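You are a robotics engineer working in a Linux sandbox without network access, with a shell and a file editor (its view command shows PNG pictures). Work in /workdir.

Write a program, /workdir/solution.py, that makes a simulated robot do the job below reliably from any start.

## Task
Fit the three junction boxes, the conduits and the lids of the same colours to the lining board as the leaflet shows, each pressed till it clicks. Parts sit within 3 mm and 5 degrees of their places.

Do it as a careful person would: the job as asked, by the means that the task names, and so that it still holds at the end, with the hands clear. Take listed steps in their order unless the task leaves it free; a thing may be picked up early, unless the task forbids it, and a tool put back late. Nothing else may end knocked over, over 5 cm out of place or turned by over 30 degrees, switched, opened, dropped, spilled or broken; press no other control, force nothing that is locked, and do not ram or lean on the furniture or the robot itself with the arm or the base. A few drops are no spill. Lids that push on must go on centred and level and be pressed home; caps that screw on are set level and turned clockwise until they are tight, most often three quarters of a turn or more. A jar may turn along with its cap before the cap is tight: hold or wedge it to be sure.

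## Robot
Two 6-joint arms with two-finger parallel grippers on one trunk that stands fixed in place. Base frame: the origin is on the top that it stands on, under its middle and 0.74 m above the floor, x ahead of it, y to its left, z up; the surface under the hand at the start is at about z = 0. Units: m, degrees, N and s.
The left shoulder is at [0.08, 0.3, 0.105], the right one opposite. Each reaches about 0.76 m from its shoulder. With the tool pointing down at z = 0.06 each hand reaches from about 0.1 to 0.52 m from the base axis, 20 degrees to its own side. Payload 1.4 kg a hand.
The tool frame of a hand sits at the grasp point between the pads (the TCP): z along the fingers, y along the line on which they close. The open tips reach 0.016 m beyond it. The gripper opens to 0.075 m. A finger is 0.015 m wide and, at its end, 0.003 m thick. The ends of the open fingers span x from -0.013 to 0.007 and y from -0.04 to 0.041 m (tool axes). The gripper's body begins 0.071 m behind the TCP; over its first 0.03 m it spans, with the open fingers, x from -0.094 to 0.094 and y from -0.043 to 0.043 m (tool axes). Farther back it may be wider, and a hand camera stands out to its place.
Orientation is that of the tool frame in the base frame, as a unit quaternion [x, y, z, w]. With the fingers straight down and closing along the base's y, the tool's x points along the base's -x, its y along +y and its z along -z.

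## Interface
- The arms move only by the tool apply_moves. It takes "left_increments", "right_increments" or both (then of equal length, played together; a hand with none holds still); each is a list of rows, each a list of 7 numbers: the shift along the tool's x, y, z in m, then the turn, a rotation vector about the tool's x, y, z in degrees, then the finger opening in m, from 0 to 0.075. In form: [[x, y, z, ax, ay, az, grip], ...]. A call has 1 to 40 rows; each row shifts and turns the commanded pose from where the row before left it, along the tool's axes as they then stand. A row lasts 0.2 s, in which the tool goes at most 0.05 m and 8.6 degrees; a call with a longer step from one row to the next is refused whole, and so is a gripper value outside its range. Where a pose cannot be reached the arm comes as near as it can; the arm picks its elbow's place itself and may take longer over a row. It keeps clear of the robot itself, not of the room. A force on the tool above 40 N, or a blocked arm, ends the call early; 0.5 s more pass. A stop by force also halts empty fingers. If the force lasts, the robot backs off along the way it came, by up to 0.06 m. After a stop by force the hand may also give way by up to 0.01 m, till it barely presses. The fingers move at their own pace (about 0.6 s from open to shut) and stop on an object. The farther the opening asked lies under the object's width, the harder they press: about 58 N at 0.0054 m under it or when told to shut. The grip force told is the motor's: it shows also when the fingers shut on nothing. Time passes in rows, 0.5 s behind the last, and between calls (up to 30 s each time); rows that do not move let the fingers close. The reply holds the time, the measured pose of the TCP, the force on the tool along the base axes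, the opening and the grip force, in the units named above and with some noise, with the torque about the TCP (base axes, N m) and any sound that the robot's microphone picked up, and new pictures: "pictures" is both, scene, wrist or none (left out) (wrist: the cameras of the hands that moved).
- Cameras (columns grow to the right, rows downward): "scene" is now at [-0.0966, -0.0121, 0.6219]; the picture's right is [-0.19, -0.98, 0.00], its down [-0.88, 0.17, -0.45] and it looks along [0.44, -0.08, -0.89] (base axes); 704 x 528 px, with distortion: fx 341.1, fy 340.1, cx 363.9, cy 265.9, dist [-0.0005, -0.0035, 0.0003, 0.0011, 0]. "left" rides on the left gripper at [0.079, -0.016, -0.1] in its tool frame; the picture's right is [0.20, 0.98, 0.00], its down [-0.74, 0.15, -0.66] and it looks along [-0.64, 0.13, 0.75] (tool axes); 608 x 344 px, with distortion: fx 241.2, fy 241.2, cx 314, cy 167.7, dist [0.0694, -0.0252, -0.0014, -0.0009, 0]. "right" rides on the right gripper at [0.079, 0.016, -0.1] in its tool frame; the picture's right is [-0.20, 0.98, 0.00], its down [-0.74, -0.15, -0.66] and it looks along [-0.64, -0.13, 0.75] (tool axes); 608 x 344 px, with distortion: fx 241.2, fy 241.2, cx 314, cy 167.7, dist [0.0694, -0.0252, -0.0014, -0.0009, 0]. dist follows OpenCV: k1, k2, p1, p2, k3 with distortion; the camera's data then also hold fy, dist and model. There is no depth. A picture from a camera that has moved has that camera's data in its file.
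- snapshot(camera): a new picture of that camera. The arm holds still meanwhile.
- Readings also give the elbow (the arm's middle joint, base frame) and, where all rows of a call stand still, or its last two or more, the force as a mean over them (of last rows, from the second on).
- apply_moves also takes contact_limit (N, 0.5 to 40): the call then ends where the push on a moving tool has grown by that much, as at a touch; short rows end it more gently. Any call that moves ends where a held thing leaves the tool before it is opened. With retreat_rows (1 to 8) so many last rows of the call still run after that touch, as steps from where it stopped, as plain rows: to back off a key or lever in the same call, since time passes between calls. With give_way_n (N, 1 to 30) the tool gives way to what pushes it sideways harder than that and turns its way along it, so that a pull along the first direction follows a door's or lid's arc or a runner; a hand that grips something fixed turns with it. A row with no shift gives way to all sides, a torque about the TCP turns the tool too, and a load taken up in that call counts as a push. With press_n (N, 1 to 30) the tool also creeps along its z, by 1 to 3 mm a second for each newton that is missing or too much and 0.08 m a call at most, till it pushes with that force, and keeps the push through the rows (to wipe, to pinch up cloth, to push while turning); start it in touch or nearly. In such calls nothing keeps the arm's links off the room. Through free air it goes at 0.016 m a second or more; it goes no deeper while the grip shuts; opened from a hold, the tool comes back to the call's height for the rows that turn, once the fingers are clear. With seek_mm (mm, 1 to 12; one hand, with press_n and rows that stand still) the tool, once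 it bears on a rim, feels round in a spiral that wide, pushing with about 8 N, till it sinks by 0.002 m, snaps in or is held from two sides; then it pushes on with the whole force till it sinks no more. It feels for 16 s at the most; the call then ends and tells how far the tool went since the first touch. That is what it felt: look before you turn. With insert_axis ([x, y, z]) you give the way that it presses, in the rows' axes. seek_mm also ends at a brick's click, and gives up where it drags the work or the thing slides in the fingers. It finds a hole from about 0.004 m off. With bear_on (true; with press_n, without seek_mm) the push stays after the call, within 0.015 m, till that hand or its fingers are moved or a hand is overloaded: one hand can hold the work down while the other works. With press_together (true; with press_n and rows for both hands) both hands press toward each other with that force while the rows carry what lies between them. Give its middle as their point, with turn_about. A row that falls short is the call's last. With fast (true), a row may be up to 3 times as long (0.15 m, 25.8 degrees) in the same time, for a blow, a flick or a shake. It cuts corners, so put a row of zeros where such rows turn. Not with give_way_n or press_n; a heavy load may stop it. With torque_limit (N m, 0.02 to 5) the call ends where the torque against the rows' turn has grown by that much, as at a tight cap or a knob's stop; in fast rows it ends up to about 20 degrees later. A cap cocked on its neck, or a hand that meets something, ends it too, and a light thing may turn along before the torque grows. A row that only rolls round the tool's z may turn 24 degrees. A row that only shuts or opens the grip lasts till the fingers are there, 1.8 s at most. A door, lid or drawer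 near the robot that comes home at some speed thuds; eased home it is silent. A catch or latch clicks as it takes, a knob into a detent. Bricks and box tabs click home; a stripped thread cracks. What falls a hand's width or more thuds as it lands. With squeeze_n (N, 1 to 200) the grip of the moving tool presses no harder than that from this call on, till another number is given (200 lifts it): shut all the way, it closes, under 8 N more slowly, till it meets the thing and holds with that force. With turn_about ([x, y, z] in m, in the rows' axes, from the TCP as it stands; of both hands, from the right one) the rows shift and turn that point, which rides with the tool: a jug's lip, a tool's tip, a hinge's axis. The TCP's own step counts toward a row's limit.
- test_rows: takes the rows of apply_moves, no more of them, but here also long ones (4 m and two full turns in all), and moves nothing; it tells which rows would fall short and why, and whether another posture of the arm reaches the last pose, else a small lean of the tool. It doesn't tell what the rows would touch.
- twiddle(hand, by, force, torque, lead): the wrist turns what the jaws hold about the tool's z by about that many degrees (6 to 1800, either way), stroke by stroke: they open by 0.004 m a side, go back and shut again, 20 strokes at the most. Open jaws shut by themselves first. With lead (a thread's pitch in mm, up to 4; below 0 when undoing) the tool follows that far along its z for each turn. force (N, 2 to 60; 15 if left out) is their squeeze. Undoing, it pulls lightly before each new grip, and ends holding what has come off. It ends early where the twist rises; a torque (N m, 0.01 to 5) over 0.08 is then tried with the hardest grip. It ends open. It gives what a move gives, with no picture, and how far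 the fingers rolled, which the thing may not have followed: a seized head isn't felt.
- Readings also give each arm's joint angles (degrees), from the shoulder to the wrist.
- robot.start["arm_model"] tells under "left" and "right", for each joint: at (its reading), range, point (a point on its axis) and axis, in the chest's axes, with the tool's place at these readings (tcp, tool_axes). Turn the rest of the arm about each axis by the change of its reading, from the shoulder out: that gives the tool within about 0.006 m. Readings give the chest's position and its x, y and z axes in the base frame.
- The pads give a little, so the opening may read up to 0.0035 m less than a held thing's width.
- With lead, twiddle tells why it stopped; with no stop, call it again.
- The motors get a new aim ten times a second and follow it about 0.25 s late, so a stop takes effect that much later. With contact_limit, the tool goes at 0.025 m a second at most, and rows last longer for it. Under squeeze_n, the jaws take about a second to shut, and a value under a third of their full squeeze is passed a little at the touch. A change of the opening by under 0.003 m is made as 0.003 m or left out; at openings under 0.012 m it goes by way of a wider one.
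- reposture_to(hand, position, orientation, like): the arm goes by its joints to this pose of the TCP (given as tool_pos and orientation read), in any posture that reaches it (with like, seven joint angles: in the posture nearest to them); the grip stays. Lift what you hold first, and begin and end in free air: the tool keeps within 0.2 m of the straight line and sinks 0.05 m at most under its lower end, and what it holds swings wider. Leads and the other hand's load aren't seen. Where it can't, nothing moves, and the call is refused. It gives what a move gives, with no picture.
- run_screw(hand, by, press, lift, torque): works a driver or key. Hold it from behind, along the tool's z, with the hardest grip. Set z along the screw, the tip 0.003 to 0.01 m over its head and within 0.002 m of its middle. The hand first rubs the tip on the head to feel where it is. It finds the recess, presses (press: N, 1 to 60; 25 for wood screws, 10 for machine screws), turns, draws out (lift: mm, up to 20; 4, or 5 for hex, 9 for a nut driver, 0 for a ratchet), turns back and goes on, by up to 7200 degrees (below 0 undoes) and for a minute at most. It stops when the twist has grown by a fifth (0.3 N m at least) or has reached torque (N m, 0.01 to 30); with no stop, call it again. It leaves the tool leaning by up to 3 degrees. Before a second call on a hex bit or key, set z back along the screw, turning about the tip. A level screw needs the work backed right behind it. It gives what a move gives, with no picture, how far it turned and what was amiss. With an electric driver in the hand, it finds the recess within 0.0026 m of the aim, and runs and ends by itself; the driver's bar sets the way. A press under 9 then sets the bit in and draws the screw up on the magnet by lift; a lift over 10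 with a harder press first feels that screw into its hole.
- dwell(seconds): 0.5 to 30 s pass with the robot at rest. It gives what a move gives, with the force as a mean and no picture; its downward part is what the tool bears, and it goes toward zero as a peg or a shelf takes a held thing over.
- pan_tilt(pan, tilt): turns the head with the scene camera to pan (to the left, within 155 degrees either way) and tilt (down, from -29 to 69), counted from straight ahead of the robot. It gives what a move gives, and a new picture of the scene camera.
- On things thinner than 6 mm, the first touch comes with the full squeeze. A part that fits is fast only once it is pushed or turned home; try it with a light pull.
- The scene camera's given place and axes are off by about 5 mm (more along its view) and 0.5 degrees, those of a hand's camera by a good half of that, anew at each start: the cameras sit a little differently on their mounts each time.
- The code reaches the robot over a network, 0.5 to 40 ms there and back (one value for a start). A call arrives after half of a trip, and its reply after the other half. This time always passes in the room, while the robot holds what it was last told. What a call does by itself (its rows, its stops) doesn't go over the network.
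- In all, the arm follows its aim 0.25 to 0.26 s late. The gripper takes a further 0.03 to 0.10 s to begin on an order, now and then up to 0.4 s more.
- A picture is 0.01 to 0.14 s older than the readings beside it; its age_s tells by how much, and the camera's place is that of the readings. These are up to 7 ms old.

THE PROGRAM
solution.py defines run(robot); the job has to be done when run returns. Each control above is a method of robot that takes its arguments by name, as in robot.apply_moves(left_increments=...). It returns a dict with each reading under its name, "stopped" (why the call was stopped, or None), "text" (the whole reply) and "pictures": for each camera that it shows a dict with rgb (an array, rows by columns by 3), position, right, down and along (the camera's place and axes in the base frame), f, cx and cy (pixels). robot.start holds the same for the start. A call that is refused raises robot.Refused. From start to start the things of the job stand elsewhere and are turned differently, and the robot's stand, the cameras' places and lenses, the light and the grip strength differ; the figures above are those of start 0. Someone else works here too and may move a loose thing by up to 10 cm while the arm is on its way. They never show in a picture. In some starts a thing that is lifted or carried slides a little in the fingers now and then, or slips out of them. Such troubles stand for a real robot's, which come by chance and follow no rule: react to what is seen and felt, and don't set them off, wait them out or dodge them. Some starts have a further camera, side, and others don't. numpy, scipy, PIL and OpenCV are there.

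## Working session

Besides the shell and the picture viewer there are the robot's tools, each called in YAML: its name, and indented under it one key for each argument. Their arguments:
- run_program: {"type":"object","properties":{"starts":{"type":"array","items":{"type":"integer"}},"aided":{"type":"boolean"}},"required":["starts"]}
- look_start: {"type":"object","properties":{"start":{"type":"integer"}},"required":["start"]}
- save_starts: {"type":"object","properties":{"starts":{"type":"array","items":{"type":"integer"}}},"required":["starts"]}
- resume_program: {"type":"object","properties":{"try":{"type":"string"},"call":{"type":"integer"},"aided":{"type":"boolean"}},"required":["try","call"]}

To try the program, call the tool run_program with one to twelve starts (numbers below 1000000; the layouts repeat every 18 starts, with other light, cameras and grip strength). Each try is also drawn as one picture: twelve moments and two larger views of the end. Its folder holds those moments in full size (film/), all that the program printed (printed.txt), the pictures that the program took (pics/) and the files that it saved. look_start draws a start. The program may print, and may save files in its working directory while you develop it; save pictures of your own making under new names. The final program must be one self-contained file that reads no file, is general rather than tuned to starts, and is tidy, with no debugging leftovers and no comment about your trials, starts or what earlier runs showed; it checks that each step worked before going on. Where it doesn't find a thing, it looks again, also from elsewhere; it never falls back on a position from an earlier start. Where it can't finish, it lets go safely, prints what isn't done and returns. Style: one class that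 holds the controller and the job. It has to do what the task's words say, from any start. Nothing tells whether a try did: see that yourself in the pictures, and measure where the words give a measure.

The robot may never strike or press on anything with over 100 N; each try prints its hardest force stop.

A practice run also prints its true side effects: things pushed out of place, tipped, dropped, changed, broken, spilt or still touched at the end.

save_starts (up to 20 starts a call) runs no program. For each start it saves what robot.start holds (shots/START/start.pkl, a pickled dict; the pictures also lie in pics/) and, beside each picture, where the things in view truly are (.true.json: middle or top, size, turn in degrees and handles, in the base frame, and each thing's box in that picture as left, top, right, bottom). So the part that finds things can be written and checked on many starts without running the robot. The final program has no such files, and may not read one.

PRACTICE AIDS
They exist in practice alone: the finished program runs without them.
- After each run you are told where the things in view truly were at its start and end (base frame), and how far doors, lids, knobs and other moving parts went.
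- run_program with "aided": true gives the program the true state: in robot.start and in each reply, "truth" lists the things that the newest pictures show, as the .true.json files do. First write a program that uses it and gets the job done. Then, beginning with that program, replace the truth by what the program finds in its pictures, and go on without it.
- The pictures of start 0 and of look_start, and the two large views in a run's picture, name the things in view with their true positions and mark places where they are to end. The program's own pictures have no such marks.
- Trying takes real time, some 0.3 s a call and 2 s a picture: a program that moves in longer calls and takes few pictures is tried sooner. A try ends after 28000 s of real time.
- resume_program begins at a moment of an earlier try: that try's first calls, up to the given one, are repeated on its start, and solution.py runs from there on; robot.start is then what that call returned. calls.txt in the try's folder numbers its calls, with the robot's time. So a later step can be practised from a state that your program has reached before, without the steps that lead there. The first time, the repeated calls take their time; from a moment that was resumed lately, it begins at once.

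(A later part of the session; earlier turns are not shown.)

```bash
cd /workdir && cat src/f_motion.py src/g_plan.py
```

```text
    # ------------------------------------------------------------ moving

    def play(self, hand, poses, **options):
        """Lead an arm's aim through these poses; False if the robot stopped on the way."""
        rows, fell_short = [], False
        for pose in poses:
            step = between(self.aim[hand], pose)
            offset, turned = step[:3].round(4), np.degrees(step[3:]).round(1)
            self.aim[hand] = self.aim[hand] @ twist(np.r_[offset, np.radians(turned)])
            rows.append([*offset.tolist(), *turned.tolist(), self.opening[hand]])
        for first in range(0, len(rows), 40):
            self.reply = self.robot.apply_moves(**{hand + '_increments': rows[first:first + 40]}, pictures='none', **options)
            fell_short |= 'out of reach' in self.reply['text']
            for sound in re.findall('snap|click|pop', self.reply.get('heard', '')):
                self.clicked = sound != 'pop'
            if 'leant on' in self.reply['text']:
                self.aim[hand] = self.reading(hand)
                raise Setback('the arm touched something')
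            if self.reply['stopped']:
                break
        if fell_short or self.reply['stopped']:
            self.aim[hand] = self.reading(hand)
        return not self.reply['stopped']

    def follow(self, hand, waypoints, step=0.035, **options):
        """Turn the joints evenly from each waypoint to the next."""
        path, poses = np.array([inverse(hand, self.aim[hand]), *waypoints]), []
        if not (path[1:, 2] > STRETCHED).all():
            raise Setback('a pose is out of reach')
        for a, b in zip(path, path[1:]):
            fine = forward(hand, np.linspace(a, b, 21))
            distance, angle = apart(fine[:-1], fine[1:])
            count = int(20 * max(distance.max() / step, angle.max() / 8)) + 1
            poses += list(forward(hand, np.linspace(a, b, count + 1)[1:])) + [fine[-1]] * (count > 1)
        return self.play(hand, poses, **options)

    def glide(self, hand, *tools, step=0.01, **options):
        """Move the tool straight from pose to pose, leading each joint by as much as its friction holds it back."""
        stops, waypoints = [self.tool_pose(hand), *tools], []
        for a, b in zip(stops, stops[1:]):
            count = int(apart(a, b)[0] / step) + 1
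            path = self.joints_for(hand, a @ twist(np.linspace(0, 1, count + 1)[:, None] * between(a, b)))
            waypoints += list(path[1:] + abs(FRICTION) * np.tanh((path[1:] - path[0]) / 0.15))
        return self.follow(hand, waypoints, **options)

    def reach(self, hand, tool):
        """Glide to a pose and make up for what the arm trails behind; False if something holds it back."""
        self.glide(hand, tool)
        for _ in range(2):
            if 0.003 < apart(self.tool_pose(hand), tool)[0] < 0.02 and self.reply[hand + '_force'][2] < 12:
                self.follow(hand, [inverse(hand, self.aim[hand]) + self.joints_for(hand, tool) - self.joints(hand)] * 3)
        return apart(self.tool_pose(hand), tool)[0] < 0.006

    def settle(self, hand, tool):
        """Bring the tool exactly to a nearby pose in free air: a fading shake frees the joints from their friction."""
        goal = self.joints_for(hand, tool)
        fade = np.linspace(2, 0, 11) * (-1) ** np.arange(11)
        for _ in range(3):
            if not self.follow(hand, [goal, *(goal + np.outer(fade, FRICTION))]):
                raise Setback('the arm was stopped')
            self.aim[hand] = self.reading(hand)
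            distance, angle = apart(self.tool_pose(hand), tool)
            if distance < 0.0012 and angle < 0.4:
                return

    def pushing(self, hand, joints, grasp, force):
        """The aim at which the soft joints, held at these angles, push a grasped part straight down."""
        nudged = joints[..., None, :] + np.degrees(1e-4) * np.eye(7, 6, -1)
        heights = (self.tool_pose(hand, nudged) @ inv(grasp)[..., None, :, :])[..., 2, 3]
        return joints - np.degrees(force * (heights[..., 1:] - heights[..., :1]) / 1e-4 / STIFFNESS)

    def bear_down(self, part, poses, force, shake):
        """Push a held part down along these poses; a shake overcomes the joints' friction."""
        path = self.pushing(part.holder, self.joints_for(part.holder, poses @ part.grasp), part.grasp, force)
        return self.follow(part.holder, np.clip(path + np.outer(shake * (-1) ** np.arange(len(path)), FRICTION), LOWEST, HIGHEST))

    def set_fingers(self, hand, opening):
        self.opening[hand] = float(np.clip(opening, 0, WIDEST))
        self.play(hand, [self.aim[hand]] * 3)

    def room(self, hand, joints, gap, things, load=None, most=0.03):
        """How far the arm, the hand and its load stay from these things, for each row of joint angles."""
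        spheres, tools = hand_spheres(hand, gap), self.tool_pose(hand, joints)
        room = np.minimum(clearance(things, move(tools, spheres[:, :3]), spheres[:, 3], most), body_room(hand, joints, gap))
        arm = move(twist(self.error[hand][6:12]), arm_spheres(hand, joints + self.error[hand][:6]))
        room = np.minimum(room, clearance(things, arm, 0.045, most))
        if load is not None:
            points = move(tools @ inv(load.grasp), load.model.points[::len(load.model.points) // 120])
            room = np.minimum(room, np.minimum(clearance(things, points, 0, most), off_upper_arm(hand, joints, points).min(-1) - 0.045))
        return room

    @staticmethod
    def routes(hand, start, goal):
        """Waypoints from one posture to another: ever higher arches, also drawn in, and at last with the arm tucked up."""
        heights = (0, 0.025, 0.05, 0.08, 0.12, 0.17)
        arches = [*product(heights, heights, [1.0]), *product(heights[2:], heights[2:], (0.33, 0.25))]
        for a, b, radius in sorted(arches, key=lambda arch: sum(arch[:2]) + max(arch[:2]) + 0.1 * (1 - arch[2])):
            drawn_in = [raised(hand, start, a, radius), raised(hand, goal, b, radius)] * (radius < 1)
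            yield [raised(hand, start, a)] * (a > 0) + drawn_in + [raised(hand, goal, b)] * (b > 0) + [goal]
        overhead = [tucked(hand, end[0], end[5]) for end in (start, goal)]
        for height in (0.05, 0):
            yield [raised(hand, start, height), *overhead, raised(hand, goal, height), goal]

    def travel(self, hand, goal):
        """Go to these joint angles by the first route that keeps clear of everything, or else by the best."""
        if np.isnan(goal).any():
            raise Setback('a pose is out of reach')
        if hand in self.parked:
            self.parked.remove(hand)
            self.follow(hand, [tucked(hand, REARED[0] * SIDE[hand]), tucked(hand, goal[0])])
        start, choices = self.joints(hand), []
        for route in self.routes(hand, start, goal):
            path = np.vstack([np.linspace(a, b, int(abs(b - a).max() / 3) + 3) for a, b in zip([start] + route, route)])
            room = self.room(hand, path, self.reply[hand + '_finger_gap'], self.standing(), self.load(hand))
            places = forward(hand, path)[:, :3, 3]
            gone = np.r_[0, np.cumsum(norm(np.diff(places * (1, 1, 0.2), axis=0)))]
            needed = np.minimum(0.028, np.minimum(room[0] + 0.3 * gone, room[-1] + 0.3 * (gone[-1] - gone)) - 0.003)
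            lacking = max((needed - room).max(), 0)
            choices.append((lacking + 0.04 * places[:, 2].max(), route))
            if not lacking:
                break
        if not self.follow(hand, min(choices, key=lambda choice: choice[0])[1]):
            raise Setback('the arm was stopped')

    def park(self, hands=tuple(SIDE), posture=PARKED):
        """Fold arms away to the rear, where they hide little and are in nobody's way."""
        for hand in hands:
            goal = np.r_[posture[0] * SIDE[hand], posture[1:]]
            if hand not in self.parked:
                self.travel(hand, tucked(hand, self.joints(hand)[0]))
                self.follow(hand, [tucked(hand, goal[0])])
                self.parked.add(hand)
            if abs(self.joints(hand) - goal).max() > 15:
                self.follow(hand, [goal])

    def viewpoint(self, hand, point, roll=0.0):
        """Joint angles from which a hand's camera sees this point from well above everything."""
        base = shift(0.06, 0.3 * SIDE[hand])
        x, y = point[:2] - base[:2, 3]
        radii = np.clip(np.hypot(x, y) - 0.12, 0.2, 0.42) - np.arange(0, 0.2, 0.02)
        tools = base @ rz(np.degrees(np.arctan2(y, x))) @ shift(radii[:, None], 0, 0.17) @ ry(-np.arange(0, 41, 4)) @ rz(roll) @ DOWN
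        joints = self.joints_for(hand, tools).reshape(-1, 6)
        joints = joints[slack(joints) > 4]
        return joints[np.argmax(self.room(hand, joints, WIDEST, self.standing(), most=0.05).round(3))]

    def vantage(self, hand, part, tool):
        """Joint angles near a grasp from which the camera looks steeply down on the part, or on one end of a long one."""
        slides = np.linspace(-1, 1, 15) * (0.6 * part.length + 0.06) if part.length else 0
        slide, lift, lean, roll = (axis.ravel() for axis in np.meshgrid(
            slides, part.hover + np.array([0.015, 0.04, 0.07]), np.arange(-30, 31, 10), (0, -40, 40, -80, 80)))
        tools = shift(z=lift) @ part.pose @ shift(slide) @ inv(part.pose) @ tool @ ry(lean) @ rz(roll)
        joints = self.joints_for(hand, tools)
        able = slack(joints) > 1
        if not able.any():
            raise Setback('it is out of reach')
        joints, cameras = joints[able], tools[able] @ inv(self.fingers[hand])
        places = np.outer((-1, 1), (part.length / 2, max(part.length / 2 - 0.05, 0)))
        marks = move(part.pose, part.model.corners.mean(0) + np.outer(places, (1, 0, 0)))
        seen, sight_lines = move(inv(cameras), marks), cameras[:, None, :3, 3] - marks
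        x, y = seen[..., 0] / seen[..., 2], seen[..., 1] / seen[..., 2]
        along = marks[:, None] + np.linspace(0.08, 0.7, 8)[:, None] * sight_lines[:, :, None]
        hidden = ramp(-clearance(self.standing(part), along, 0), -0.006, 0)
        cost = 3 * (ramp(abs(x), 0.7, 1.1) + ramp(abs(y + 0.35), 0.15, 0.35) + hidden) + norm(sight_lines[..., :2]) / sight_lines[..., 2]
        cost = (cost[:, ::2] + 3 * ramp(abs(y[:, 1::2]), 0.6, 0.75)).min(1) + norm(joints - self.joints_for(hand, tool)) / 100
        cost += 20 * ramp(-self.room(hand, joints, WIDEST, self.standing()), -0.015, 0)
        return joints[cost.argmin()]

    def take_up(self, hand):
        """Make this the working arm; the first time, learn its errors from some views of the board."""
        self.park([other for other in SIDE if other != hand])
        if hand in self.calibrated:
            return
        seen, fingers_seen = 0, False
        for y, roll in ((0, 0), (-0.12, 35), (0.12, -35), (0, 20), (0.12, 0), (-0.12, 0)):
            self.travel(hand, self.viewpoint(hand, move(self.board.pose, np.array([0, y, 0]))[0], roll))
            picture = self.take_picture(hand)
            fingers_seen = fingers_seen or self.sight_fingers(picture)
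            seen += self.sight(picture, self.board)
            if seen == 3:
                self.calibrated.add(hand)
                return
        raise Setback("the hand's camera does not find the board")

    # ------------------------------------------------------------ planning

    def seat(self, part):
        return self.board.pose @ part.seat

    @staticmethod
    def backed_off(tool, distance):
        """The tool moved as nearly upward as it can with a part between its fingers."""
        up = np.array([0, 0, 1]) - tool[..., 2:3, 1] * tool[..., :3, 1]
        return shift(*np.moveaxis(distance * up / norm(up)[..., None], -1, 0)) @ tool

    def rate(self, hand, part, site, grasps, force=0):
        """For each grasp of a part: what it costs to hold or press the part so at this site, and which of its like turns is best."""
        tools = site @ part.alike[:, None] @ grasps
        stack = self.joints_for(hand, np.array([self.backed_off(tools, lift) for lift in (0, 0.006, 0.02, part.hover)]))
        pressing, lifted = self.pushing(hand, stack[0], grasps, force), self.joints_for(hand, shift(z=part.hover + 0.008) @ tools)
        spare = np.min([*slack(stack), slack(pressing) + 4, slack(lifted) + 4], 0)
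        able, cost = spare > 2, np.full(spare.shape, np.inf)
        if able.any():
            room = self.room(hand, stack[:, able], part.width + 0.005, self.standing(part))
            _, shoulder, elbow, pitch, side, _ = stack[0, able].T
            lean = 180 - shoulder - elbow - pitch
            posture = 2 * ramp(-spare[able], -12, -2) ** 2 + ((lean - 10) / 30) ** 2 + (side / 30) ** 2 + 2 * ramp(-elbow, -75, -35) ** 2
            crowding = 4 * ramp(-room[1:].min(0), -0.01, 0) ** 2 + np.interp(room.min(0), (-0.012, -0.002, 0.001), (50, 10, 0))
            strain = 4 * ramp(abs(pressing - stack[0])[able].max(1), 9, 14) ** 2
            strain += 20 * ramp(-body_room(hand, pressing[able], part.width), -0.03, 0.02) ** 2
            cost[able] = posture + crowding + strain * (force > 0)
        cost += (grasps[:, 0, 3] / 0.04) ** 2 * (part.kind == 'conduit')
        return SimpleNamespace(site=site, cost=cost.min(0), turn=part.alike[cost.argmin(0)])

    def free_sites(self, part):
        """Poses on the table between the arms where a part can be put down to be taken anew."""
        headings = np.arange(0, 360, 45) if part.kind == 'box' else np.arange(0, 180, 45) if part.kind == 'conduit' else [0]
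        x, y = np.mgrid[0.1:0.5:0.02, -0.5:0.51:0.05].reshape(2, -1)
        sites = (shift(x, y, part.rest)[:, None] @ rz(headings))
        things = self.standing(part)
        points = move(shift(z=0.001) @ sites, part.model.points[::len(part.model.points) // 60])
        free = clearance(things, points, 0, table=False).min(1)
        order = np.argsort(abs(y) - 8 * free)
        chosen = []
        for index in order[free[order] > 0.012]:
            if len(chosen) < 4 and all(np.hypot(x[index] - x[other], y[index] - y[other]) > 0.08 for other in chosen):
                chosen.append(index)
        return sites[chosen].reshape(-1, 4, 4)

    def plan(self, part, favourite=None):
        """The cheapest way to carry a part to its seat, or to a site from where that goes better; grasps that failed cost more."""
        def best_carry(source, target):
            costs = {hand: source[hand].cost + target[hand].cost for hand in SIDE}
            hand = min(SIDE, key=lambda hand: costs[hand].min())
            index = costs[hand].argmin()
            return SimpleNamespace(cost=costs[hand][index], hand=hand, grasp=part.grasps[index], turn=source[hand].turn[index],
                                   target=target[hand].site @ target[hand].turn[index], final=target is seat)

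        here = {hand: self.rate(hand, part, part.pose, part.grasps) for hand in SIDE}
        seat = {hand: self.rate(hand, part, self.seat(part), part.grasps, 22) for hand in SIDE}
        if favourite:
            here[favourite].cost -= 1.5
        for failed in part.failures:
            distance, angle = apart(failed.grasp, part.grasps)
            here[failed.hand].cost += 0.7 * len(part.failures) * ramp(-angle - 1000 * distance, -50, 0)
        best = best_carry(here, seat)
        if best.cost > min(seat[hand].cost.min() for hand in SIDE) + min(here[hand].cost.min() for hand in SIDE) + 3:
            for site in self.free_sites(part):
                there = {hand: self.rate(hand, part, site, part.grasps) for hand in SIDE}
                carry = best_carry(here, there)
                carry.cost += best_carry(there, seat).cost + 1.5
                best = min(best, carry, key=lambda carry: carry.cost)
        if best.cost > 40:
            raise Setback('no hand can take it there')
        part.plans.append(best)
        return best
```

```bash
cd /workdir && cat src/h_handle.py dev/final_tail.py dev/z_dev.py dev/r3.py
```

```text
    # ------------------------------------------------------------ handling

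    def held_pose(self, part):
        return self.tool_pose(part.holder) @ inv(part.grasp)

    def opening_for(self, hand, part, tool):
        """An opening that leaves the fingers as far from the part as from its neighbours."""
        joints = self.joints_for(hand, np.array([self.backed_off(tool, lift) for lift in (0.006, 0.02, part.hover)]))
        room = self.room(hand, joints, part.width, self.standing(part)).min()
        return part.width + np.clip(np.nan_to_num(room), 0.005, 0.018)

    def inspect(self, hand, part, **options):
        """Look at a loose part with the hand's camera."""
        if not self.sight(self.take_picture(hand), part, **options):
            part.pose = None
            raise Setback('it is not where it was seen')

    def approach(self, part):
        """Look down on a part with the hand that suits it, and measure its pose; returns the plan for carrying it."""
        carry, conduit = self.plan(part), part.kind == 'conduit'
        for _ in range(3):
            hand = carry.hand
            self.take_up(hand)
            self.opening[hand] = WIDEST
            self.travel(hand, self.vantage(hand, part, part.pose @ carry.turn @ carry.grasp))
            self.inspect(hand, part, guesses=part.guesses, by_end=conduit)
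            carry = self.plan(part, hand)
            if carry.hand == hand:
                part.doubt = np.minimum(part.doubt, spread((0.3, 4, 2) if conduit else 4, 3))
                return carry
        raise Setback('neither hand suits it')

    def hover(self, hand, part, grip):
        """Stand exactly over a part, and see last of all that it is still there."""
        self.opening[hand] = self.opening_for(hand, part, part.pose @ grip)
        self.travel(hand, self.joints_for(hand, self.backed_off(part.pose @ grip, part.hover)))
        self.inspect(hand, part)
        for _ in range(3):
            above = self.backed_off(part.pose @ grip, part.hover)
            self.settle(hand, above)
            self.inspect(hand, part)
            if apart(above, self.backed_off(part.pose @ grip, part.hover))[0] < 0.003:
                return
        raise Setback('it does not stay in one place')

    def pick_up(self, part, carry):
        hand = carry.hand
        self.hover(hand, part, carry.turn @ carry.grasp)
        tool, opening = part.pose @ carry.turn @ carry.grasp, self.opening[hand]
        if not self.reach(hand, tool):
            raise Setback('the fingers met something')
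        self.set_fingers(hand, 0)
        if not self.holds(hand, part):
            self.set_fingers(hand, opening)
            part.pose = None
            raise Setback('the fingers missed it')
        part.holder = hand
        part.grasp = part.taken = carry.grasp @ twist(between(tool, self.tool_pose(hand)) * (1, 0, 1, 0, 1, 0))
        self.glide(hand, shift(z=0.8 * part.hover) @ self.tool_pose(hand))

    def holds(self, hand, part):
        return abs(self.reply[hand + '_finger_gap'] - part.width + 0.001) < 0.004

    def line_up(self, hand, part, pose):
        """Bring a held part exactly to a pose over the board, looking at both."""
        for _ in range(4):
            picture = self.take_picture(hand)
            if not self.holds(hand, part) or not self.sight_load(picture, part):
                raise Setback('it is not seen in the hand')
            self.sight(picture, self.board)
            for box in self.parts[:3]:
                if box.fitted and apart(box.pose, pose)[0] < 0.17:
                    self.sight(picture, box)
            miss = between(pose, self.held_pose(part))
            if norm(miss[:2]) < 0.0012 and abs(miss[2]) < 0.004 and np.degrees(norm(miss[3:])) < 1:
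                return
            self.settle(hand, pose @ part.grasp)

    def feel_in(self, part, seat, reach):
        """Circle a part under a light push at the height where it may get caught, so that it drops in."""
        time, phase = np.linspace(0, 1, 22), np.arange(22) * 2 * np.pi / 7
        swell = np.minimum(np.minimum(1, 0.3 + 2 * time), 4 * (1 - time))
        x, y = reach * swell * np.array(part.sway)[:, None] * (np.cos(phase), np.sin(phase))
        self.bear_down(part, seat @ shift(x, y, part.catch - 0.002) @ rz(2 * swell * np.sin(0.7 * phase)), 3, 1.2 * swell)

    def over_seat(self, part):
        return self.held_pose(part)[2, 3] - self.seat(part)[2, 3]

    def press(self, hand, part, seat):
        """Push a part down harder and harder, rocking it at last, till it has clicked and stays so."""
        still = np.array([seat] * 6)
        rocking = seat @ twist(np.outer(0.05 * np.sin(np.linspace(0, 2 * np.pi, 13)), np.r_[0, 0, 0, part.grasp[:3, 1]]))
        self.bear_down(part, shift(z=np.linspace(part.catch - 0.003, 0, 6)) @ seat, 4, 0.5)
        for force, poses in (*product((8, 12, 16, 20, 25), [still]), *product((25, 30, 35), [rocking])):
            self.bear_down(part, poses, force, np.linspace(1, 0, len(poses)))
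            if self.clicked:
                self.ease(hand)
            if self.clicked or self.over_seat(part) > min(0.005, 0.6 * part.catch):
                break
        return self.clicked

    def ease(self, hand):
        """Take the push off without pulling: the aim comes back to where the arm is."""
        for _ in range(3):
            self.follow(hand, [self.joints(hand)] * 2)

    def let_go(self, hand, part):
        widening = self.opening_for(hand, part, self.tool_pose(hand)) - part.width
        part.pose, part.holder = self.held_pose(part), None
        self.set_fingers(hand, self.reply[hand + '_finger_gap'] + 0.001 + widening)
        self.glide(hand, self.backed_off(self.tool_pose(hand), part.hover))

    def set_down(self, hand, part, site):
        """Put a part on the table; one that hangs askew in the fingers is let go a little higher."""
        self.travel(hand, self.joints_for(hand, shift(z=0.04) @ site @ part.grasp))
        self.settle(hand, shift(z=0.03) @ site @ part.grasp)
        square = self.holds(hand, part) and self.sight_load(self.take_picture(hand), part)
        self.glide(hand, shift(z=-0.004 if square else part.hover / 2) @ site @ part.grasp, step=0.004)
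        self.ease(hand)
        self.let_go(hand, part)
        part.pose, part.doubt = site, ON_TABLE
        self.inspect(hand, part)

    def mind_overhang(self, hand, part):
        """A conduit that got caught has swivelled in the fingers: it sticks out farther than was thought at the end that rose."""
        slope = self.held_pose(part)[2, 0]
        if self.sight_load(self.take_picture(hand), part):
            back = shift(-0.003 * np.clip((self.held_pose(part)[2, 0] - slope) / 0.05, -1, 1))
            part.grasp, part.taken = back @ part.grasp, back @ part.taken

    def insert(self, hand, part, seat):
        x, y, z = self.board.pose[:3, :3] @ part.gate
        self.travel(hand, self.joints_for(hand, shift(x, y, z + 0.012) @ seat @ part.grasp))
        for reach in (1, 1.4, 1.8):
            self.line_up(hand, part, shift(x, y, z) @ seat)
            if len(part.failures) < 2 and self.room(hand, self.joints_for(hand, seat @ part.grasp), part.width, self.standing()) < 0.0005:
                raise Setback('it sits badly in the hand')
            self.clicked = False
            self.glide(hand, *shift((x, 0), (y, 0), part.catch + np.array([0.006, -0.001])) @ seat @ part.grasp, step=0.004)
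            self.feel_in(part, seat, reach)
            if self.press(hand, part, seat):
                self.let_go(hand, part)
                return
            self.glide(hand, shift(x, y, z + 0.004) @ seat @ part.grasp)
            if part.kind == 'conduit':
                self.mind_overhang(hand, part)
        raise Setback('it does not go in')

    def check(self, hand, part, seat):
        """See that a part which has been let go sits in its place."""
        for again in (False, True):
            part.pose, part.doubt = seat, spread((2, 2, 2), (2, 2, 2))
            if again:
                self.travel(hand, self.vantage(hand, part, seat @ part.grasp))
            picture = self.take_picture(hand)
            self.sight(picture, self.board)
            if self.sight(picture, part, part.guesses):
                distance, angle = apart(seat, part.pose)
                if self.clicked and distance < 0.003 and angle < 5:
                    part.pose, part.doubt, part.fitted = seat, spread(0.5, 0.5), True
                    return
        raise Setback('it does not sit in its place')

    def fit(self, part):
        """Carry a part to its seat, by way of the table if it has to be taken anew, and press it home."""
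        for _ in range(4):
            carry = self.approach(part)
            self.pick_up(part, carry)
            if carry.final:
                self.insert(carry.hand, part, carry.target)
                self.check(carry.hand, part, carry.target)
                return
            self.set_down(carry.hand, part, carry.target)
        raise Setback('no grasp takes it to its seat')

    # ------------------------------------------------------------ the whole job

    def free_hands(self):
        """Draw the hands up, and put down on the table whatever they hold."""
        for hand in set(SIDE) - self.parked:
            part = self.load(hand)
            if part is not None and self.reply[hand + '_finger_gap'] < 0.0015:
                part.pose = part.holder = None
            if self.load(hand) is None:
                self.set_fingers(hand, max(self.opening[hand], self.reply[hand + '_finger_gap'] + 0.005))
            above = self.backed_off(self.tool_pose(hand), 0.04)
            if above[2, 3] < 0.16 and slack(self.joints_for(hand, above)) > -3:
                self.glide(hand, above)
            if self.load(hand) is not None:
                options = [self.rate(hand, part, site, part.grasp[None]) for site in (*self.free_sites(part), part.pose)]
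                best = min(options, key=lambda option: option.cost[0] + 5 * (option is options[-1]))
                self.set_down(hand, part, best.site @ best.turn[0])

    @staticmethod
    def note(part, setback):
        print(f'{part.name}: {setback}')

    def persist(self, part):
        """Fit a part; after each setback, clear the hands and survey the table anew."""
        for attempt in range(8):
            try:
                if attempt:
                    self.free_hands()
                if attempt or self.board.pose is None:
                    self.survey()
                if part.pose is None:
                    self.search(part)
                self.fit(part)
                return True
            except Setback as setback:
                self.note(part, setback)
                part.failures += part.plans[-1:]
        return False

    def stand_down(self):
        """End with empty hands, folded away; a part that can be carried nowhere is lowered where it is."""
        for _ in range(2):
            try:
                self.free_hands()
                self.park()
                return
            except Setback:
                for part in filter(None, map(self.load, SIDE)):
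                    below = shift(z=part.rest - self.held_pose(part)[2, 3]) @ self.tool_pose(part.holder)
                    self.glide(part.holder, below, contact_limit=8)
                    self.let_go(part.holder, part)

    def work(self):
        for part in self.parts:
            if not self.persist(part):
                break
        self.stand_down()
        left = [part.name for part in self.parts if not part.fitted]
        print('Not done: ' + ', '.join(left) if left else 'All parts are fitted.')


def run(robot):
    Fitter(robot).work()

# ---- dev logging
import pickle,time
np.set_printoptions(precision=2,suppress=True,linewidth=200)
_log=open('log.txt','w');T0=time.time()
def log(*a): print(*a,file=_log,flush=True)
def xyz(T): return np.r_[T[:3,3]*1000,Rotation.from_matrix(T[:3,:3]).as_euler('xyz',degrees=True)].round(1)
class Spy:
    def __init__(s,r): s.r=r;s.start=r.start;s.n=0;s.shot=None;s.F=[];s.np=0
    def __getattr__(s,k):
        def f(**kw):
            s.n+=1;r=getattr(s.r,k)(**kw)
            if k=='snapshot': s.shot=r['pictures'][kw['camera']];s.truth=r.get('truth');s.np+=1
            else:
                ex={a:b for a,b in r.items() if a not in s.start and a!='truth' and 'joints allow' not in a and 'mean' not in a and 'stop' not in a}
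                if kw.get('left_increments') or kw.get('right_increments'): s.last=[r[h+'_force'] for h in SIDE if h+'_increments' in kw][0];s.F.append(s.last)
                if 'out of reach' in r['text'] or 'itself' in r['text']: log('   #%d TEXT'%s.n,[l[:260] for l in r['text'].split('\n') if 'reach' in l or 'itself' in l])
                if ex or r['stopped']: log('   #%d'%s.n,k,{a:b for a,b in kw.items() if 'incr' not in a and a!='pictures'},'STOP' if r['stopped'] else '',r['stopped'] or '',ex)
            return r
        return f
class Dev(Fitter):
    shots=[]
    def take_picture(s,camera):
        p=super().take_picture(camera);p.id=len(s.shots)
        s.shots.append(dict(shot={k:v for k,v in s.robot.shot.items() if k!='rgb'},jpg=cv2.imencode('.png',s.robot.shot['rgb'])[1],camera=camera,call=s.robot.n,truth=s.robot.truth,state=s.state(),notes=[]))
        return p
    def state(s):
        import copy
        return copy.deepcopy(dict(things={t.name:{k:v for k,v in vars(t).items() if k in('pose','doubt','holder','grasp','taken','fitted','failures')} for t in [s.board,s.rack,s.leaflet]+s.parts},
            me={k:getattr(s,k) for k in('error','doubt','last_place','mount','fingers','calibrated','parked','opening','aim')},reply={k:v for k,v in s.reply.items() if k not in('pictures','truth')}))
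    def sight(s,p,t,*a,**k):
        before=t.pose;c=p.pose;LAST.clear();r=super().sight(p,t,*a,**k)
        f=max(LAST,key=lambda f:f.fit) if LAST else None
        log('  pic%d #%d sight'%(p.id,s.robot.n),t.name,r,'fit',' '.join('%.2f'%x.fit for x in LAST),f and f.count,'moved',xyz(inv(before)@t.pose),'cam',xyz(inv(c)@p.pose))
        s.shots[p.id]['notes'].append((t.name,f and f.pose,r));return r
    def sight_load(s,p,t):
        g=t.taken;LAST.clear();r=super().sight_load(p,t)
        f=min(LAST,key=lambda f:sum(apart(f.pose,s.fingers[p.camera]@inv(t.grasp)))) if r else max(LAST,key=lambda f:f.fit)
        log('  pic%d load'%p.id,r,'fit %.2f'%f.fit,len(LAST),'in tool',xyz(inv(t.grasp)@g));s.shots[p.id]['notes'].append((t.name,f.pose,r));return r
    def sight_fingers(s,p):
        LAST.clear();r=super().sight_fingers(p);f=max(LAST,key=lambda f:f.fit);log('  pic%d fingers fit %.2f'%(p.id,f.fit),f.count,xyz(s.mount[p.camera]@s.fingers[p.camera]));s.shots[p.id]['notes'].append(('fingers',f.pose,r));return r
    def settle(s,h,T,*a,**k):
        n=s.robot.n;super().settle(h,T,*a,**k);log('  settle',s.robot.n-n,'err',xyz(shift(*(s.tool_pose(h)-T)[:3,3]))[:3],'%.2f'%apart(s.tool_pose(h),T)[1])
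    def glide(s,h,*a,**k):
        T=a[-1];r=super().glide(h,*a,**k);log('  #%d glide'%s.robot.n,r,'err',xyz(shift(*(s.tool_pose(h)-T)[:3,3]))[:3],'%.2f'%apart(s.tool_pose(h),T)[1],'F',s.reply[h+'_force']);return r
    def off(s,p,T=None):
        T=s.held_pose(p) if T is None else T
        return xyz(inv(s.seat(p))@T@inv(min(p.alike,key=lambda A:apart(s.seat(p)@A,T)[1])))
    def bear_down(s,p,poses,force,shake):
        r=super().bear_down(p,poses,force,shake)
        log('  #%d bear'%s.robot.n,force,r,'CLICK'*s.clicked,s.off(p),'F',s.reply[p.holder+'_force']);return r
    def reach(s,h,T):
        r=super().reach(h,T);log('  #%d reach'%s.robot.n,r,'err',xyz(shift(*(s.tool_pose(h)-T)[:3,3]))[:3],'F',s.reply[h+'_force']);return r
    def note(s,p,e): log('SETBACK #%d'%s.robot.n,p.name,e);print('SETBACK #%d'%s.robot.n,p.name,e)
    def vantage(s,h,p,T):
        q=super().vantage(h,p,T);log('  vantage',(q-s.joints_for(h,T)).round(0));return q
    def set_fingers(s,h,o):
        super().set_fingers(h,o);log('  #%d fingers'%s.robot.n,round(o,4),s.reply[h+'_finger_gap'],s.reply[h+'_grip_force'])
    def plan(s,p,*a):
        t=time.time();c=super().plan(p,*a);q=s.joints_for(c.hand,p.pose@c.turn@c.grasp)
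        log(' plan',p.name,c.hand,'final' if c.final else 'stage %s'%xyz(c.target),'cost %.1f'%c.cost,'q',q.round(0),'->',s.joints_for(c.hand,c.target@c.grasp).round(0),'%.1fs'%(time.time()-t));return c
    def check(s,h,p,T):
        super().check(h,p,T);log(' CHECK',p.name,'t',s.reply['t'],'real %.0f'%(time.time()-T0))
    def save(s): pickle.dump(s.shots,open('shots.pkl','wb'))
LAST=[];_track=track
def track(*a,**k):
    r=_track(*a,**k);LAST.append(r);return r
def restore(F,path,pic):
    st=pickle.load(open('/workdir/runs/'+path+'/shots.pkl','rb'))[pic]['state']
    for t in [F.board,F.rack,F.leaflet]+F.parts: vars(t).update(st['things'][t.name])
    vars(F).update(st['me'])
def resumed(robot,run,pic):
    st=pickle.load(open('/workdir/shots/13/start.pkl','rb'))
    S=Spy(robot);S.start=st;F=Dev(S);restore(F,run,pic);F.reply=dict(F.reply,**{k:v for k,v in pickle.load(open('/workdir/runs/'+run+'/shots.pkl','rb'))[pic]['state']['reply'].items()});return F
def run(robot):
    F=Dev(Spy(robot))
    try: F.work()
    finally: F.save()
```

```bash
cd /workdir && cat dev/t20.py dev/t88.py dev/sub.py dev/sumlog.sh && cat src/c_vision.py
```

```text
from t13 import *
def world(n):
    F=Fitter(Fake(n));W=pickle.load(open(f'/tmp/world{n}.pkl','rb'))
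    for t in [F.board,F.rack,F.leaflet]+F.parts:
        if t.name in W: t.pose,t.doubt=W[t.name]
    return F
def desc(F,part,c):
    o=''
    for T in (part.pose@c.turn,c.target):
        q=F.joints_for(c.hand,T@c.grasp);r=F.room(c.hand,F.joints_for(c.hand,np.array([F.backed_off(T@c.grasp,l) for l in(0,.006,.02,part.hover)])),part.width+0.005,F.standing(part))
        o+=' l%.0f s%.0f r%.0f'%(180-q[1:4].sum(),q[4],r[1:].min()*1000)
    return '%s%s %.1f%s%s'%(c.hand[0],'' if c.final else '*',c.cost,o,' x%.0f'%(c.grasp[0,3]*1000) if part.kind=='conduit' else '')
if __name__=='__main__':
  for n in eval(sys.argv[1]):
    F=world(n);out=[];t0=time.time()
    for part in F.parts:
        if part.pose is None: continue
        for k in range(4):
            try: c=F.plan(part)
            except Setback as e: out.append(part.name+' FAIL');break
            if not c.final or c.cost>4 or k: out.append(part.name+' '+desc(F,part,c))
            part.pose=c.target
            if c.final: break
        part.pose=F.seat(part)
    print(n%18,'y%.2f'%F.board.pose[1,3],'%.0fs'%(time.time()-t0),' | '.join(out),flush=True)
from lib import *
class Fake:
    def __init__(s,n): s.start=pickle.load(open(f'../shots/{n%18}/start.pkl','rb'))
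class Kin(Fitter):
    """perfect kinematic execution"""
    def setq(s,h,T):
        s.reply=dict(s.reply);s.reply[h+'_tool_pos']=T[:3,3];s.reply[h+'_orientation']=Rotation.from_matrix(T[:3,:3]).as_quat();s.aim[h]=T
    def play(s,h,poses,**k):
        q=inverse(h,np.array(poses));L=s.load(h);g=L.width if L else s.opening[h]
        if s.opening[h]==0: g=s.cur.width
        s.reply=dict(s.reply);s.reply[h+'_finger_gap']=g-0.001*(s.opening[h]==0);s.reply[h+'_force']=[0,0,0]
        b=body_room(h,q,g).min();sp=hand_spheres(h,g)
        c=clearance(s.standing(s.cur),move(s.tool_pose(h,q),sp[:,:3]),sp[:,3],table=False).min()
        s.worst.append((b,c,sys._getframe(2).f_code.co_name+'<'+sys._getframe(3).f_code.co_name));s.setq(h,poses[-1]);return True
    def settle(s,h,T): s.follow(h,[s.joints_for(h,T)])
    def take_picture(s,c): return None
    def sight(s,*a,**k): return True
    def sight_load(s,*a): return True
    def insert(s,h,p,seat):
        s.travel(h,s.joints_for(h,shift(z=p.gate[2]+0.012)@seat@p.grasp));p.holder=None;p.pose=seat;s.opening[h]=0.07
    def check(s,*a): pass
def world(n):
    F=Kin(Fake(n));W=pickle.load(open(f'/tmp/world{n}.pkl','rb'));F.worst=[];F.calibrated=set(SIDE)
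    for t in [F.board,F.rack,F.leaflet]+F.parts:
        if t.name in W: t.pose,t.doubt=W[t.name]
    for h in SIDE: F.setq(h,forward(h,np.r_[136*SIDE[h],PARKED[1:]]));F.parked.add(h)
    return F
def displace(F,part,rng,near):
    for _ in range(300):
        a=rng.uniform(0,6.28);r=rng.uniform(0.04,0.1);T=shift(r*np.cos(a),r*np.sin(a))@part.pose
        if abs(T[2,3]-part.rest)>0.003: return False
        P=move(shift(z=0.002)@T,part.model.points[::5])
        if P[:,0].min()<-0.05 or P[:,0].max()>0.74 or clearance(F.standing(part),P,0,table=False)<0.008: continue
        if near and clearance([F.stand],P,0,0.2,table=False)>0.06: continue
        part.pose=T;return True
    return False
if __name__=='__main__':
  rng=np.random.default_rng(int(sys.argv[2]));near=int(sys.argv[3])
  for n in eval(sys.argv[1]):
    for i in range(9):
        F=world(n);part=F.cur=F.parts[i]
        for p in F.parts[:i]: p.pose=F.seat(p)
        if part.pose is None or not displace(F,part,rng,near): continue
        at=xyz(part.pose)[[0,1,5]]
        try: F.fit(part);F.park();e='ok'
        except Setback as x: e='FAIL '+str(x)
        b=min(F.worst or [(1,1,'')]);c=min(F.worst or [(1,1,'')],key=lambda w:w[1])
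        print(n%18,part.name,at,e,' '.join('%s%.1f'%(p.hand[0],p.cost) for p in part.plans),'| body %.0f %s | things %.0f %s'%(b[0]*1000,b[2],c[1]*1000,c[2]),flush=True)
def sub(f,a,b,n=1):
    s=open('/workdir/src/'+f).read()
    assert s.count(a)>=1,(f,a)
    open('/workdir/src/'+f,'w').write(s.replace(a,b) if n==0 else s.replace(a,b,n))
def cut(f,a,b,new):
    s=open('/workdir/src/'+f).read();i=s.index(a);j=s.index(b,i+1) if b else len(s)
    open('/workdir/src/'+f,'w').write(s[:i]+new+s[j:])
#!/bin/bash
# per run: setbacks, stops, retries, click forces
for d in /workdir/runs/$1_start*; do echo "== $(basename $d) $(grep CHECK $d/log.txt | wc -l) checks, $(grep CHECK $d/log.txt | tail -1 | sed 's/.* t /t /')  clicks at: $(awk '/bear 3 /{n++; c=0} /bear/&&/CLICK/&&!c{printf "%s ",$3; c=1} /CHECK/{if(n>1)printf "(%d tries) ",n; if(!c)printf "NONE "; n=0}' $d/log.txt)"; grep -n "SETBACK\|STOP\|heard': '[^s]" $d/log.txt | sed 's/  */ /g; s/; the commanded.*//' | cut -c1-170 | head -${2:-8}; done
# ---------------------------------------------------------------- pictures
# A scene is a list of (model, pose in the camera's frame); the thing sought comes first.


def prepare(shot, camera):
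    """A picture with its lens data and, for each material, how much each pixel looks like it."""
    rgb = shot['rgb'].astype(np.float32)
    level = np.log(cv2.GaussianBlur(rgb, (0, 0), 0.8) + 6)
    level[..., 0] += 0.08 * ramp(rgb[..., 0], 244, 254) * (rgb[..., 1] < 200)
    red, blue, light = level[..., 0] - level[..., 1], level[..., 2] - level[..., 1], level.mean(2)
    exposed = (light > 3.5) & (light < 5.5)
    for radius in (0.25, 0.15, 0.08, 0.06):
        grey = exposed & (np.hypot(red, blue) < radius)
        if grey.any():
            red, blue = red - np.median(red[grey]), blue - np.median(blue[grey])
    looks = np.zeros((8,) + light.shape, np.float32)
    looks[ORANGE] = np.maximum(ramp(red, 0.32, 0.45), ramp(red + 0.6 * blue, 0.09, 0.17) * ramp(red, 0.12, 0.22))
    looks[ORANGE] *= ramp(-blue - 0.25 * red, 0, 0.06)
    looks[BLUE] = ramp(blue - red, 0.2, 0.45) * ramp(blue, 0.08, 0.2)
    looks[GREEN] = ramp(-red, 0.12, 0.35) * ramp(-blue, 0.05, 0.2)
    looks[WOOD] = ramp(red - blue, 0.08, 0.25) * ramp(red, -0.1, 0) * ramp(-blue - 0.25 * red, -0.06, 0) * (1 - looks[ORANGE])
    looks[DARK] = 1.6 * ramp(-light, -5.1, -3.5)
    axes, _, back = np.linalg.svd(np.array([shot['right'], shot['down'], shot['along']]).T)
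    given = shift(*shot['position'])
    given[:3, :3] = axes @ back
    lens = np.array([[shot['f'], 0, shot['cx']], [0, shot.get('fy', shot['f']), shot['cy']], [0, 0, 1.0]])
    return SimpleNamespace(camera=camera, given=given, lens=lens, distortion=np.array(shot.get('dist', [0.0] * 5), float),
                           size=np.array(light.shape[::-1]), looks=looks, light=light,
                           sharp=np.log(cv2.GaussianBlur(rgb, (0, 0), 0.6) + 20))


def project(picture, points):
    k1, k2, p1, p2, k3 = picture.distortion.tolist()
    depth = np.maximum(points[..., 2], 1e-3)
    x, y = points[..., 0] / depth, points[..., 1] / depth
    r = np.minimum(x * x + y * y, 3.0)
    gain = 1 + r * (k1 + r * (k2 + r * k3))
    x, y = x * gain + 2 * p1 * x * y + p2 * (r + 2 * x * x), y * gain + p1 * (r + 2 * y * y) + 2 * p2 * x * y
    return np.stack([x, y], -1) * picture.lens.diagonal()[:2] + picture.lens[:2, 2]


def rays(picture, pixels):
    pixels = np.asarray(pixels, float).reshape(-1, 1, 2)
    flat = cv2.undistortPoints(pixels, picture.lens, picture.distortion).reshape(-1, 2)
    return np.c_[flat, np.ones(len(flat))]


def inside(picture, pixels, border=0):
    return ((pixels > border) & (pixels < picture.size - 1 - border)).all(-1)


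def sample(image, pixels):
    return cv2.remap(image, pixels.astype(np.float32), None, cv2.INTER_LINEAR, borderMode=cv2.BORDER_REPLICATE)


def disc(width):
    return cv2.getStructuringElement(cv2.MORPH_ELLIPSE, (width, width))


def ridges(light, cell):
    """How much each cell of a plan view looks like a light strip no wider than a conduit."""
    return ramp(cv2.morphologyEx(light, cv2.MORPH_TOPHAT, disc(2 * round(0.015 / cell) + 1)), 0.03, 0.15)


def plan_view(pictures, height, cell, area=TABLE):
    """A grid over the table at this height, and a function that resamples one image a picture on it."""
    grid = np.stack(np.meshgrid(np.arange(*area[0], cell), np.arange(*area[1], cell), height, indexing='ij'), -1)[:, :, 0]
    pixels = [project(picture, move(inv(picture.pose), grid)) for picture in pictures]
    off_centre = np.array([abs(2 * at / picture.size - 1).max(-1) for picture, at in zip(pictures, pixels)])

    def resample(images):
        layers = np.array([sample(image.astype(np.float32), at) for image, at in zip(images, pixels)])
        return np.take_along_axis(layers, off_centre.argmin(0)[None], 0)[0] * (off_centre.min(0) < 0.99)

    return grid, resample


def best_overlay(views, grid, patches, headings):
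    """Score and pose at which weighted rectangles (view, weight, x0, x1, y0, y1) cover the most of plan views."""
    cell, best = 1000 * (grid[1, 0, 0] - grid[0, 0, 0]), (-np.inf, None)
    radius = int(np.hypot(*abs(np.array(patches)[:, 2:].reshape(-1, 2, 2)).max((0, 2))) / cell) + 1
    offsets = np.c_[np.mgrid[-radius:radius + 1, -radius:radius + 1].reshape(2, -1).T * cell, np.zeros((2 * radius + 1) ** 2)]
    for heading in headings:
        x, y, _ = move(rz(-heading), offsets).T.reshape(3, 2 * radius + 1, -1)
        kernels = np.zeros((len(views),) + x.shape, np.float32)
        for view, weight, x0, x1, y0, y1 in patches:
            kernels[view] += weight * ramp(np.minimum(x - x0, x1 - x), -cell / 2, cell / 2) * ramp(np.minimum(y - y0, y1 - y), -cell / 2, cell / 2)
        score = sum(cv2.filter2D(view, -1, kernel, borderType=cv2.BORDER_CONSTANT) for view, kernel in zip(views, kernels))
        score /= np.maximum(kernels, 0).sum()
        if score.max() > best[0]:
            best = score.max(), shift(*grid.reshape(-1, 3)[score.argmax()]) @ rz(heading)
    return best


def cast(scene, directions):
    """Depth, material, surface normal and scene index of what each ray meets first."""
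    count = len(directions)
    depth, material = np.full(count, 9.0), np.full(count, BACKGROUND)
    normal, which = np.zeros((count, 3)), np.full(count, -1)
    units = directions / norm(directions)[:, None]
    for index, (model, pose) in enumerate(scene):
        middle = move(pose, model.corners.mean(0))[0]
        near = np.flatnonzero(norm(np.cross(units, middle)) < norm(move(pose, model.corners) - middle).max())
        normals = model.planes[:, :3] @ pose[:3, :3].T
        slope = (directions[near] @ normals.T + 1e-12).astype(np.float32)
        reach = (normals @ pose[:3, 3] - model.planes[:, 3]).astype(np.float32) / slope
        entries = np.where(slope < 0, reach, np.float32(-9))
        enter = np.maximum.reduceat(entries, model.first, axis=1)
        leave = np.minimum.reduceat(np.where(slope > 0, reach, np.float32(9)), model.first, axis=1)
        enter[(enter >= leave) | (enter < 0.005)] = 9
        hit = enter.min(1) < depth[near]
        solid, near = enter[hit].argmin(1), near[hit]
        face = np.where(model.owner == solid[:, None], entries[hit], -9).argmax(1)
        depth[near], material[near], normal[near], which[near] = enter[hit].min(1), model.materials[solid], normals[face], index
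    return depth, material, normal, which


def render(picture, scene, cell=4):
    """Coarse images of the depth, the material and the scene index that the picture should show."""
    grid = np.mgrid[0:picture.size[0]:cell, 0:picture.size[1]:cell].T
    depth, material, _, which = cast(scene, rays(picture, grid + (cell - 1) / 2))
    return [cv2.resize(image.reshape(grid.shape[:2]).astype(np.float32), tuple(picture.size), interpolation=cv2.INTER_NEAREST)
            for image in (depth, material, which)]


def visible_edges(picture, scene, most=1500):
    """Points on the first model's edges that should show, with the materials on both sides of them."""
    model, pose = scene[0]
    points, eye = move(pose, model.points), inv(pose)[:3, 3] - model.points
    left, right = (eye * model.left).sum(1) > 0, (eye * model.right).sum(1) > 0
    rounded = (model.left * model.right).sum(1) > 0.9
    pixels = project(picture, points)
    shown = np.flatnonzero(np.where(rounded, left != right, left | right) & inside(picture, pixels, 3)
                           & (norm(points[:, :2]) < 1.7 * points[:, 2]))
    if len(shown) < 10:
        return None
    shown = shown[np.linspace(0, len(shown) - 1, min(most, len(shown))).astype(int)]
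    points, pixels = points[shown], pixels[shown]
    along = project(picture, points + 1e-4 * model.tangents[shown] @ pose[:3, :3].T) - pixels
    along /= norm(along)[:, None] + 1e-12
    across = along @ [[0, 1], [-1, 0]]
    probes = pixels + np.array([-1.6, -0.05, 0.05, 1.6])[:, None, None] * across
    depth, material, normal, which = (a.reshape(4, -1, *a.shape[1:]) for a in cast(scene, rays(picture, probes)))
    nearest = depth[1:3].min(0) - points[:, 2]
    keep = (nearest > -0.0015) & (nearest < 0.002) & (which[1:3] == 0).any(0)
    keep &= (material[1] != material[2]) | ((normal[1] * normal[2]).sum(1) < 0.8) | (abs(depth[1] - depth[2]) > 0.004)
    keep &= (material[0] == material[1]) & (material[2] == material[3]) & (material[1:3] != DARK).any(0)
    if keep.sum() < 10:
        return None
    return SimpleNamespace(points=model.points[shown[keep]], pixels=pixels[keep], along=along[keep], across=across[keep],
                           behind=material[0, keep], ahead=material[3, keep])


def match_edges(picture, edges, reach):
    """For each edge point, how far across it the picture's best edge lies, and how good that is."""
    steps = np.arange(-reach - 2, reach + 2.01, 0.5)
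    pixels = edges.pixels[:, None] + steps[:, None] * edges.across[:, None]
    profile = sum(sample(picture.sharp, pixels + k * edges.along[:, None]) for k in (-1.5, 0, 1.5)) / 3
    slope = norm(profile[:, 5:-3] - profile[:, 3:-5])
    looks, rows = np.array([sample(image, pixels) for image in picture.looks]), np.arange(len(pixels))
    behind, ahead = looks[edges.behind, rows], looks[edges.ahead, rows]
    change = (behind - ahead)[:, :-8] - (behind - ahead)[:, 8:]
    crease = np.where(edges.behind[:, None] <= WOOD, 0.5 * np.minimum(behind[:, :-8], behind[:, 8:]), 0.5)
    unmarked = (edges.behind == edges.ahead) | (np.minimum(edges.behind, edges.ahead) > DARK)
    quality = np.where(unmarked[:, None], crease, ramp(change, 0, 0.67)) * slope / (slope + 0.08) * ramp(slope, 0.015, 0.04)
    quality *= np.exp(-0.5 * (steps[4:-4] / reach) ** 2)
    quality = quality[:, 1:-1] * (slope[:, 1:-1] >= slope[:, :-2]) * (slope[:, 1:-1] > slope[:, 2:])
    best = quality.argmax(1)
    before, at, after = (slope[rows, best + k] for k in range(3))
    refinement = 0.25 * np.clip((before - after) / np.minimum(before - 2 * at + after, -1e-6), -1, 1)
    return steps[best + 5] + refinement, quality[rows, best]


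def contrast(picture, material, pixels, outward, width):
    """How well each pixel lies on the outline of a material; pale things show only as a step in brightness."""
    image, width = (picture.light, width / 3) if material == PALE else (picture.looks[material], width)
    image, reach = cv2.GaussianBlur(image, (0, 0), 0.6 * width), 0.7 * width * outward
    step = sample(image, pixels - reach) - sample(image, pixels + reach)
    return np.maximum(step, -0.5 * step) / (abs(step) + 0.12) if material == PALE else step


def align(picture, scene, doubt, count=1500):
    """Coarse pose of the first model: a random search for where its outline meets changes of material."""
    (model, prior), rng = scene[0], np.random.default_rng(0)
    steps = rng.multivariate_normal(np.zeros(6), doubt, 3 * count)
    best, weights = np.zeros(6), inv(doubt)
    uncovered = (render(picture, scene[1:])[1] != DARK).astype(np.float32)
    for number, width in enumerate((10, 7, 5, 3)):
        edges = visible_edges(picture, [(model, prior @ twist(best))] + scene[1:] * (number > 0))
        if edges is None:
            break
        material = np.minimum(edges.behind, edges.ahead)
        odds = ((edges.behind != edges.ahead) | (material == PALE)) * np.array([3, 3, 3, 1, 0, 1, 0, 0])[material]
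        if np.count_nonzero(odds) < 10:
            break
        chosen = rng.choice(len(odds), min(np.count_nonzero(odds), 250), replace=False, p=odds / odds.sum())
        outward = edges.across[chosen] * np.where(edges.behind == material, 1, -1)[chosen, None]
        steps[0] = best
        pixels = project(picture, move(prior @ twist(steps), edges.points[chosen]).astype(np.float32))
        support = np.zeros(pixels.shape[:2])
        for kind in set(material[chosen]):
            mine = material[chosen] == kind
            support[:, mine] = contrast(picture, kind, pixels[:, mine], outward[mine], width)
        score = (support * inside(picture, pixels) * sample(uncovered, pixels)).mean(1) - 0.002 * (steps @ weights * steps).sum(1)
        elite = steps[np.argsort(-score)[:count // 30]]
        best = elite[0]
        steps = rng.choice(elite, count) + rng.multivariate_normal(np.zeros(6), 0.3 * np.cov(elite.T) + 0.002 * doubt, count)
    return prior @ twist(best)


def track(picture, scene, doubt, start=None, reaches=(6, 4, 2.5, 2)):
    """Fine pose of the first model by a robust fit of its edges, with its covariance and the share that fits."""
    (model, prior), weights = scene[0], inv(doubt)
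    pose = prior if start is None else start
    for reach in reaches:
        edges = visible_edges(picture, [(model, pose)] + scene[1:])
        if edges is None:
            return SimpleNamespace(pose=prior, doubt=doubt, fit=0.0, count=0)
        offset, quality = match_edges(picture, edges, reach)
        goal = edges.pixels + offset[:, None] * edges.across
        for scale in (reach / 2, reach / 3.5, max(reach / 6, 0.5)):
            nudged = pose @ twist(np.r_[np.zeros((1, 6)), 1e-5 * np.eye(6)])
            misses = ((goal - project(picture, move(nudged, edges.points))) * edges.across).sum(-1)
            miss, slopes = misses[0], (misses[0] - misses[1:]) / 1e-5
            weighted = 0.45 * slopes * quality / (1 + (miss / scale) ** 2) ** 2
            information = weighted @ slopes.T + weights
            pose = pose @ twist(np.linalg.solve(information, weighted @ miss - weights @ between(prior, pose)))
    fit = np.mean((abs(miss) < 1) & (quality > 0.1))
    return SimpleNamespace(pose=pose, doubt=inv(information), fit=fit, count=len(miss))


def overhang(picture, scene):
    """How far the first model, a tube, must slide for its nearest end in view to meet the first break in its even skin."""
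    model, pose = scene[0]
    (half, radius, _), eye = model.corners.max(0), inv(pose)[:3, 3]
    slides = np.arange(-min(0.06, 0.8 * half), 0.04, 0.0005)
    facing = np.arctan2(eye[2], eye[1]) + np.radians(np.linspace(-50, 50, 9))
    for side in np.sign(eye[0]) * np.array([1, -1]):
        skin = move(pose, shift(side * (half + slides[:, None]), radius * np.cos(facing), radius * np.sin(facing))[..., :3, 3])
        pixels = project(picture, skin)
        cover = cast(scene[1:], (skin / skin[..., 2:]).reshape(-1, 3))[0].reshape(skin.shape[:2])
        shown = (inside(picture, pixels, 2) & (cover > skin[..., 2] - 0.004)).mean(1) > 0.7
        colours = sample(picture.sharp, pixels)
        change = np.median(norm(colours[4:] - colours[:-4]), axis=1) * shown[4:] * shown[:-4]
        if change.max() > 0.12:
            first = np.argmax(change > max(0.1, 0.3 * change.max()))
            return side * slides[2 + first + change[first:first + 8].argmax()]
    return None
```

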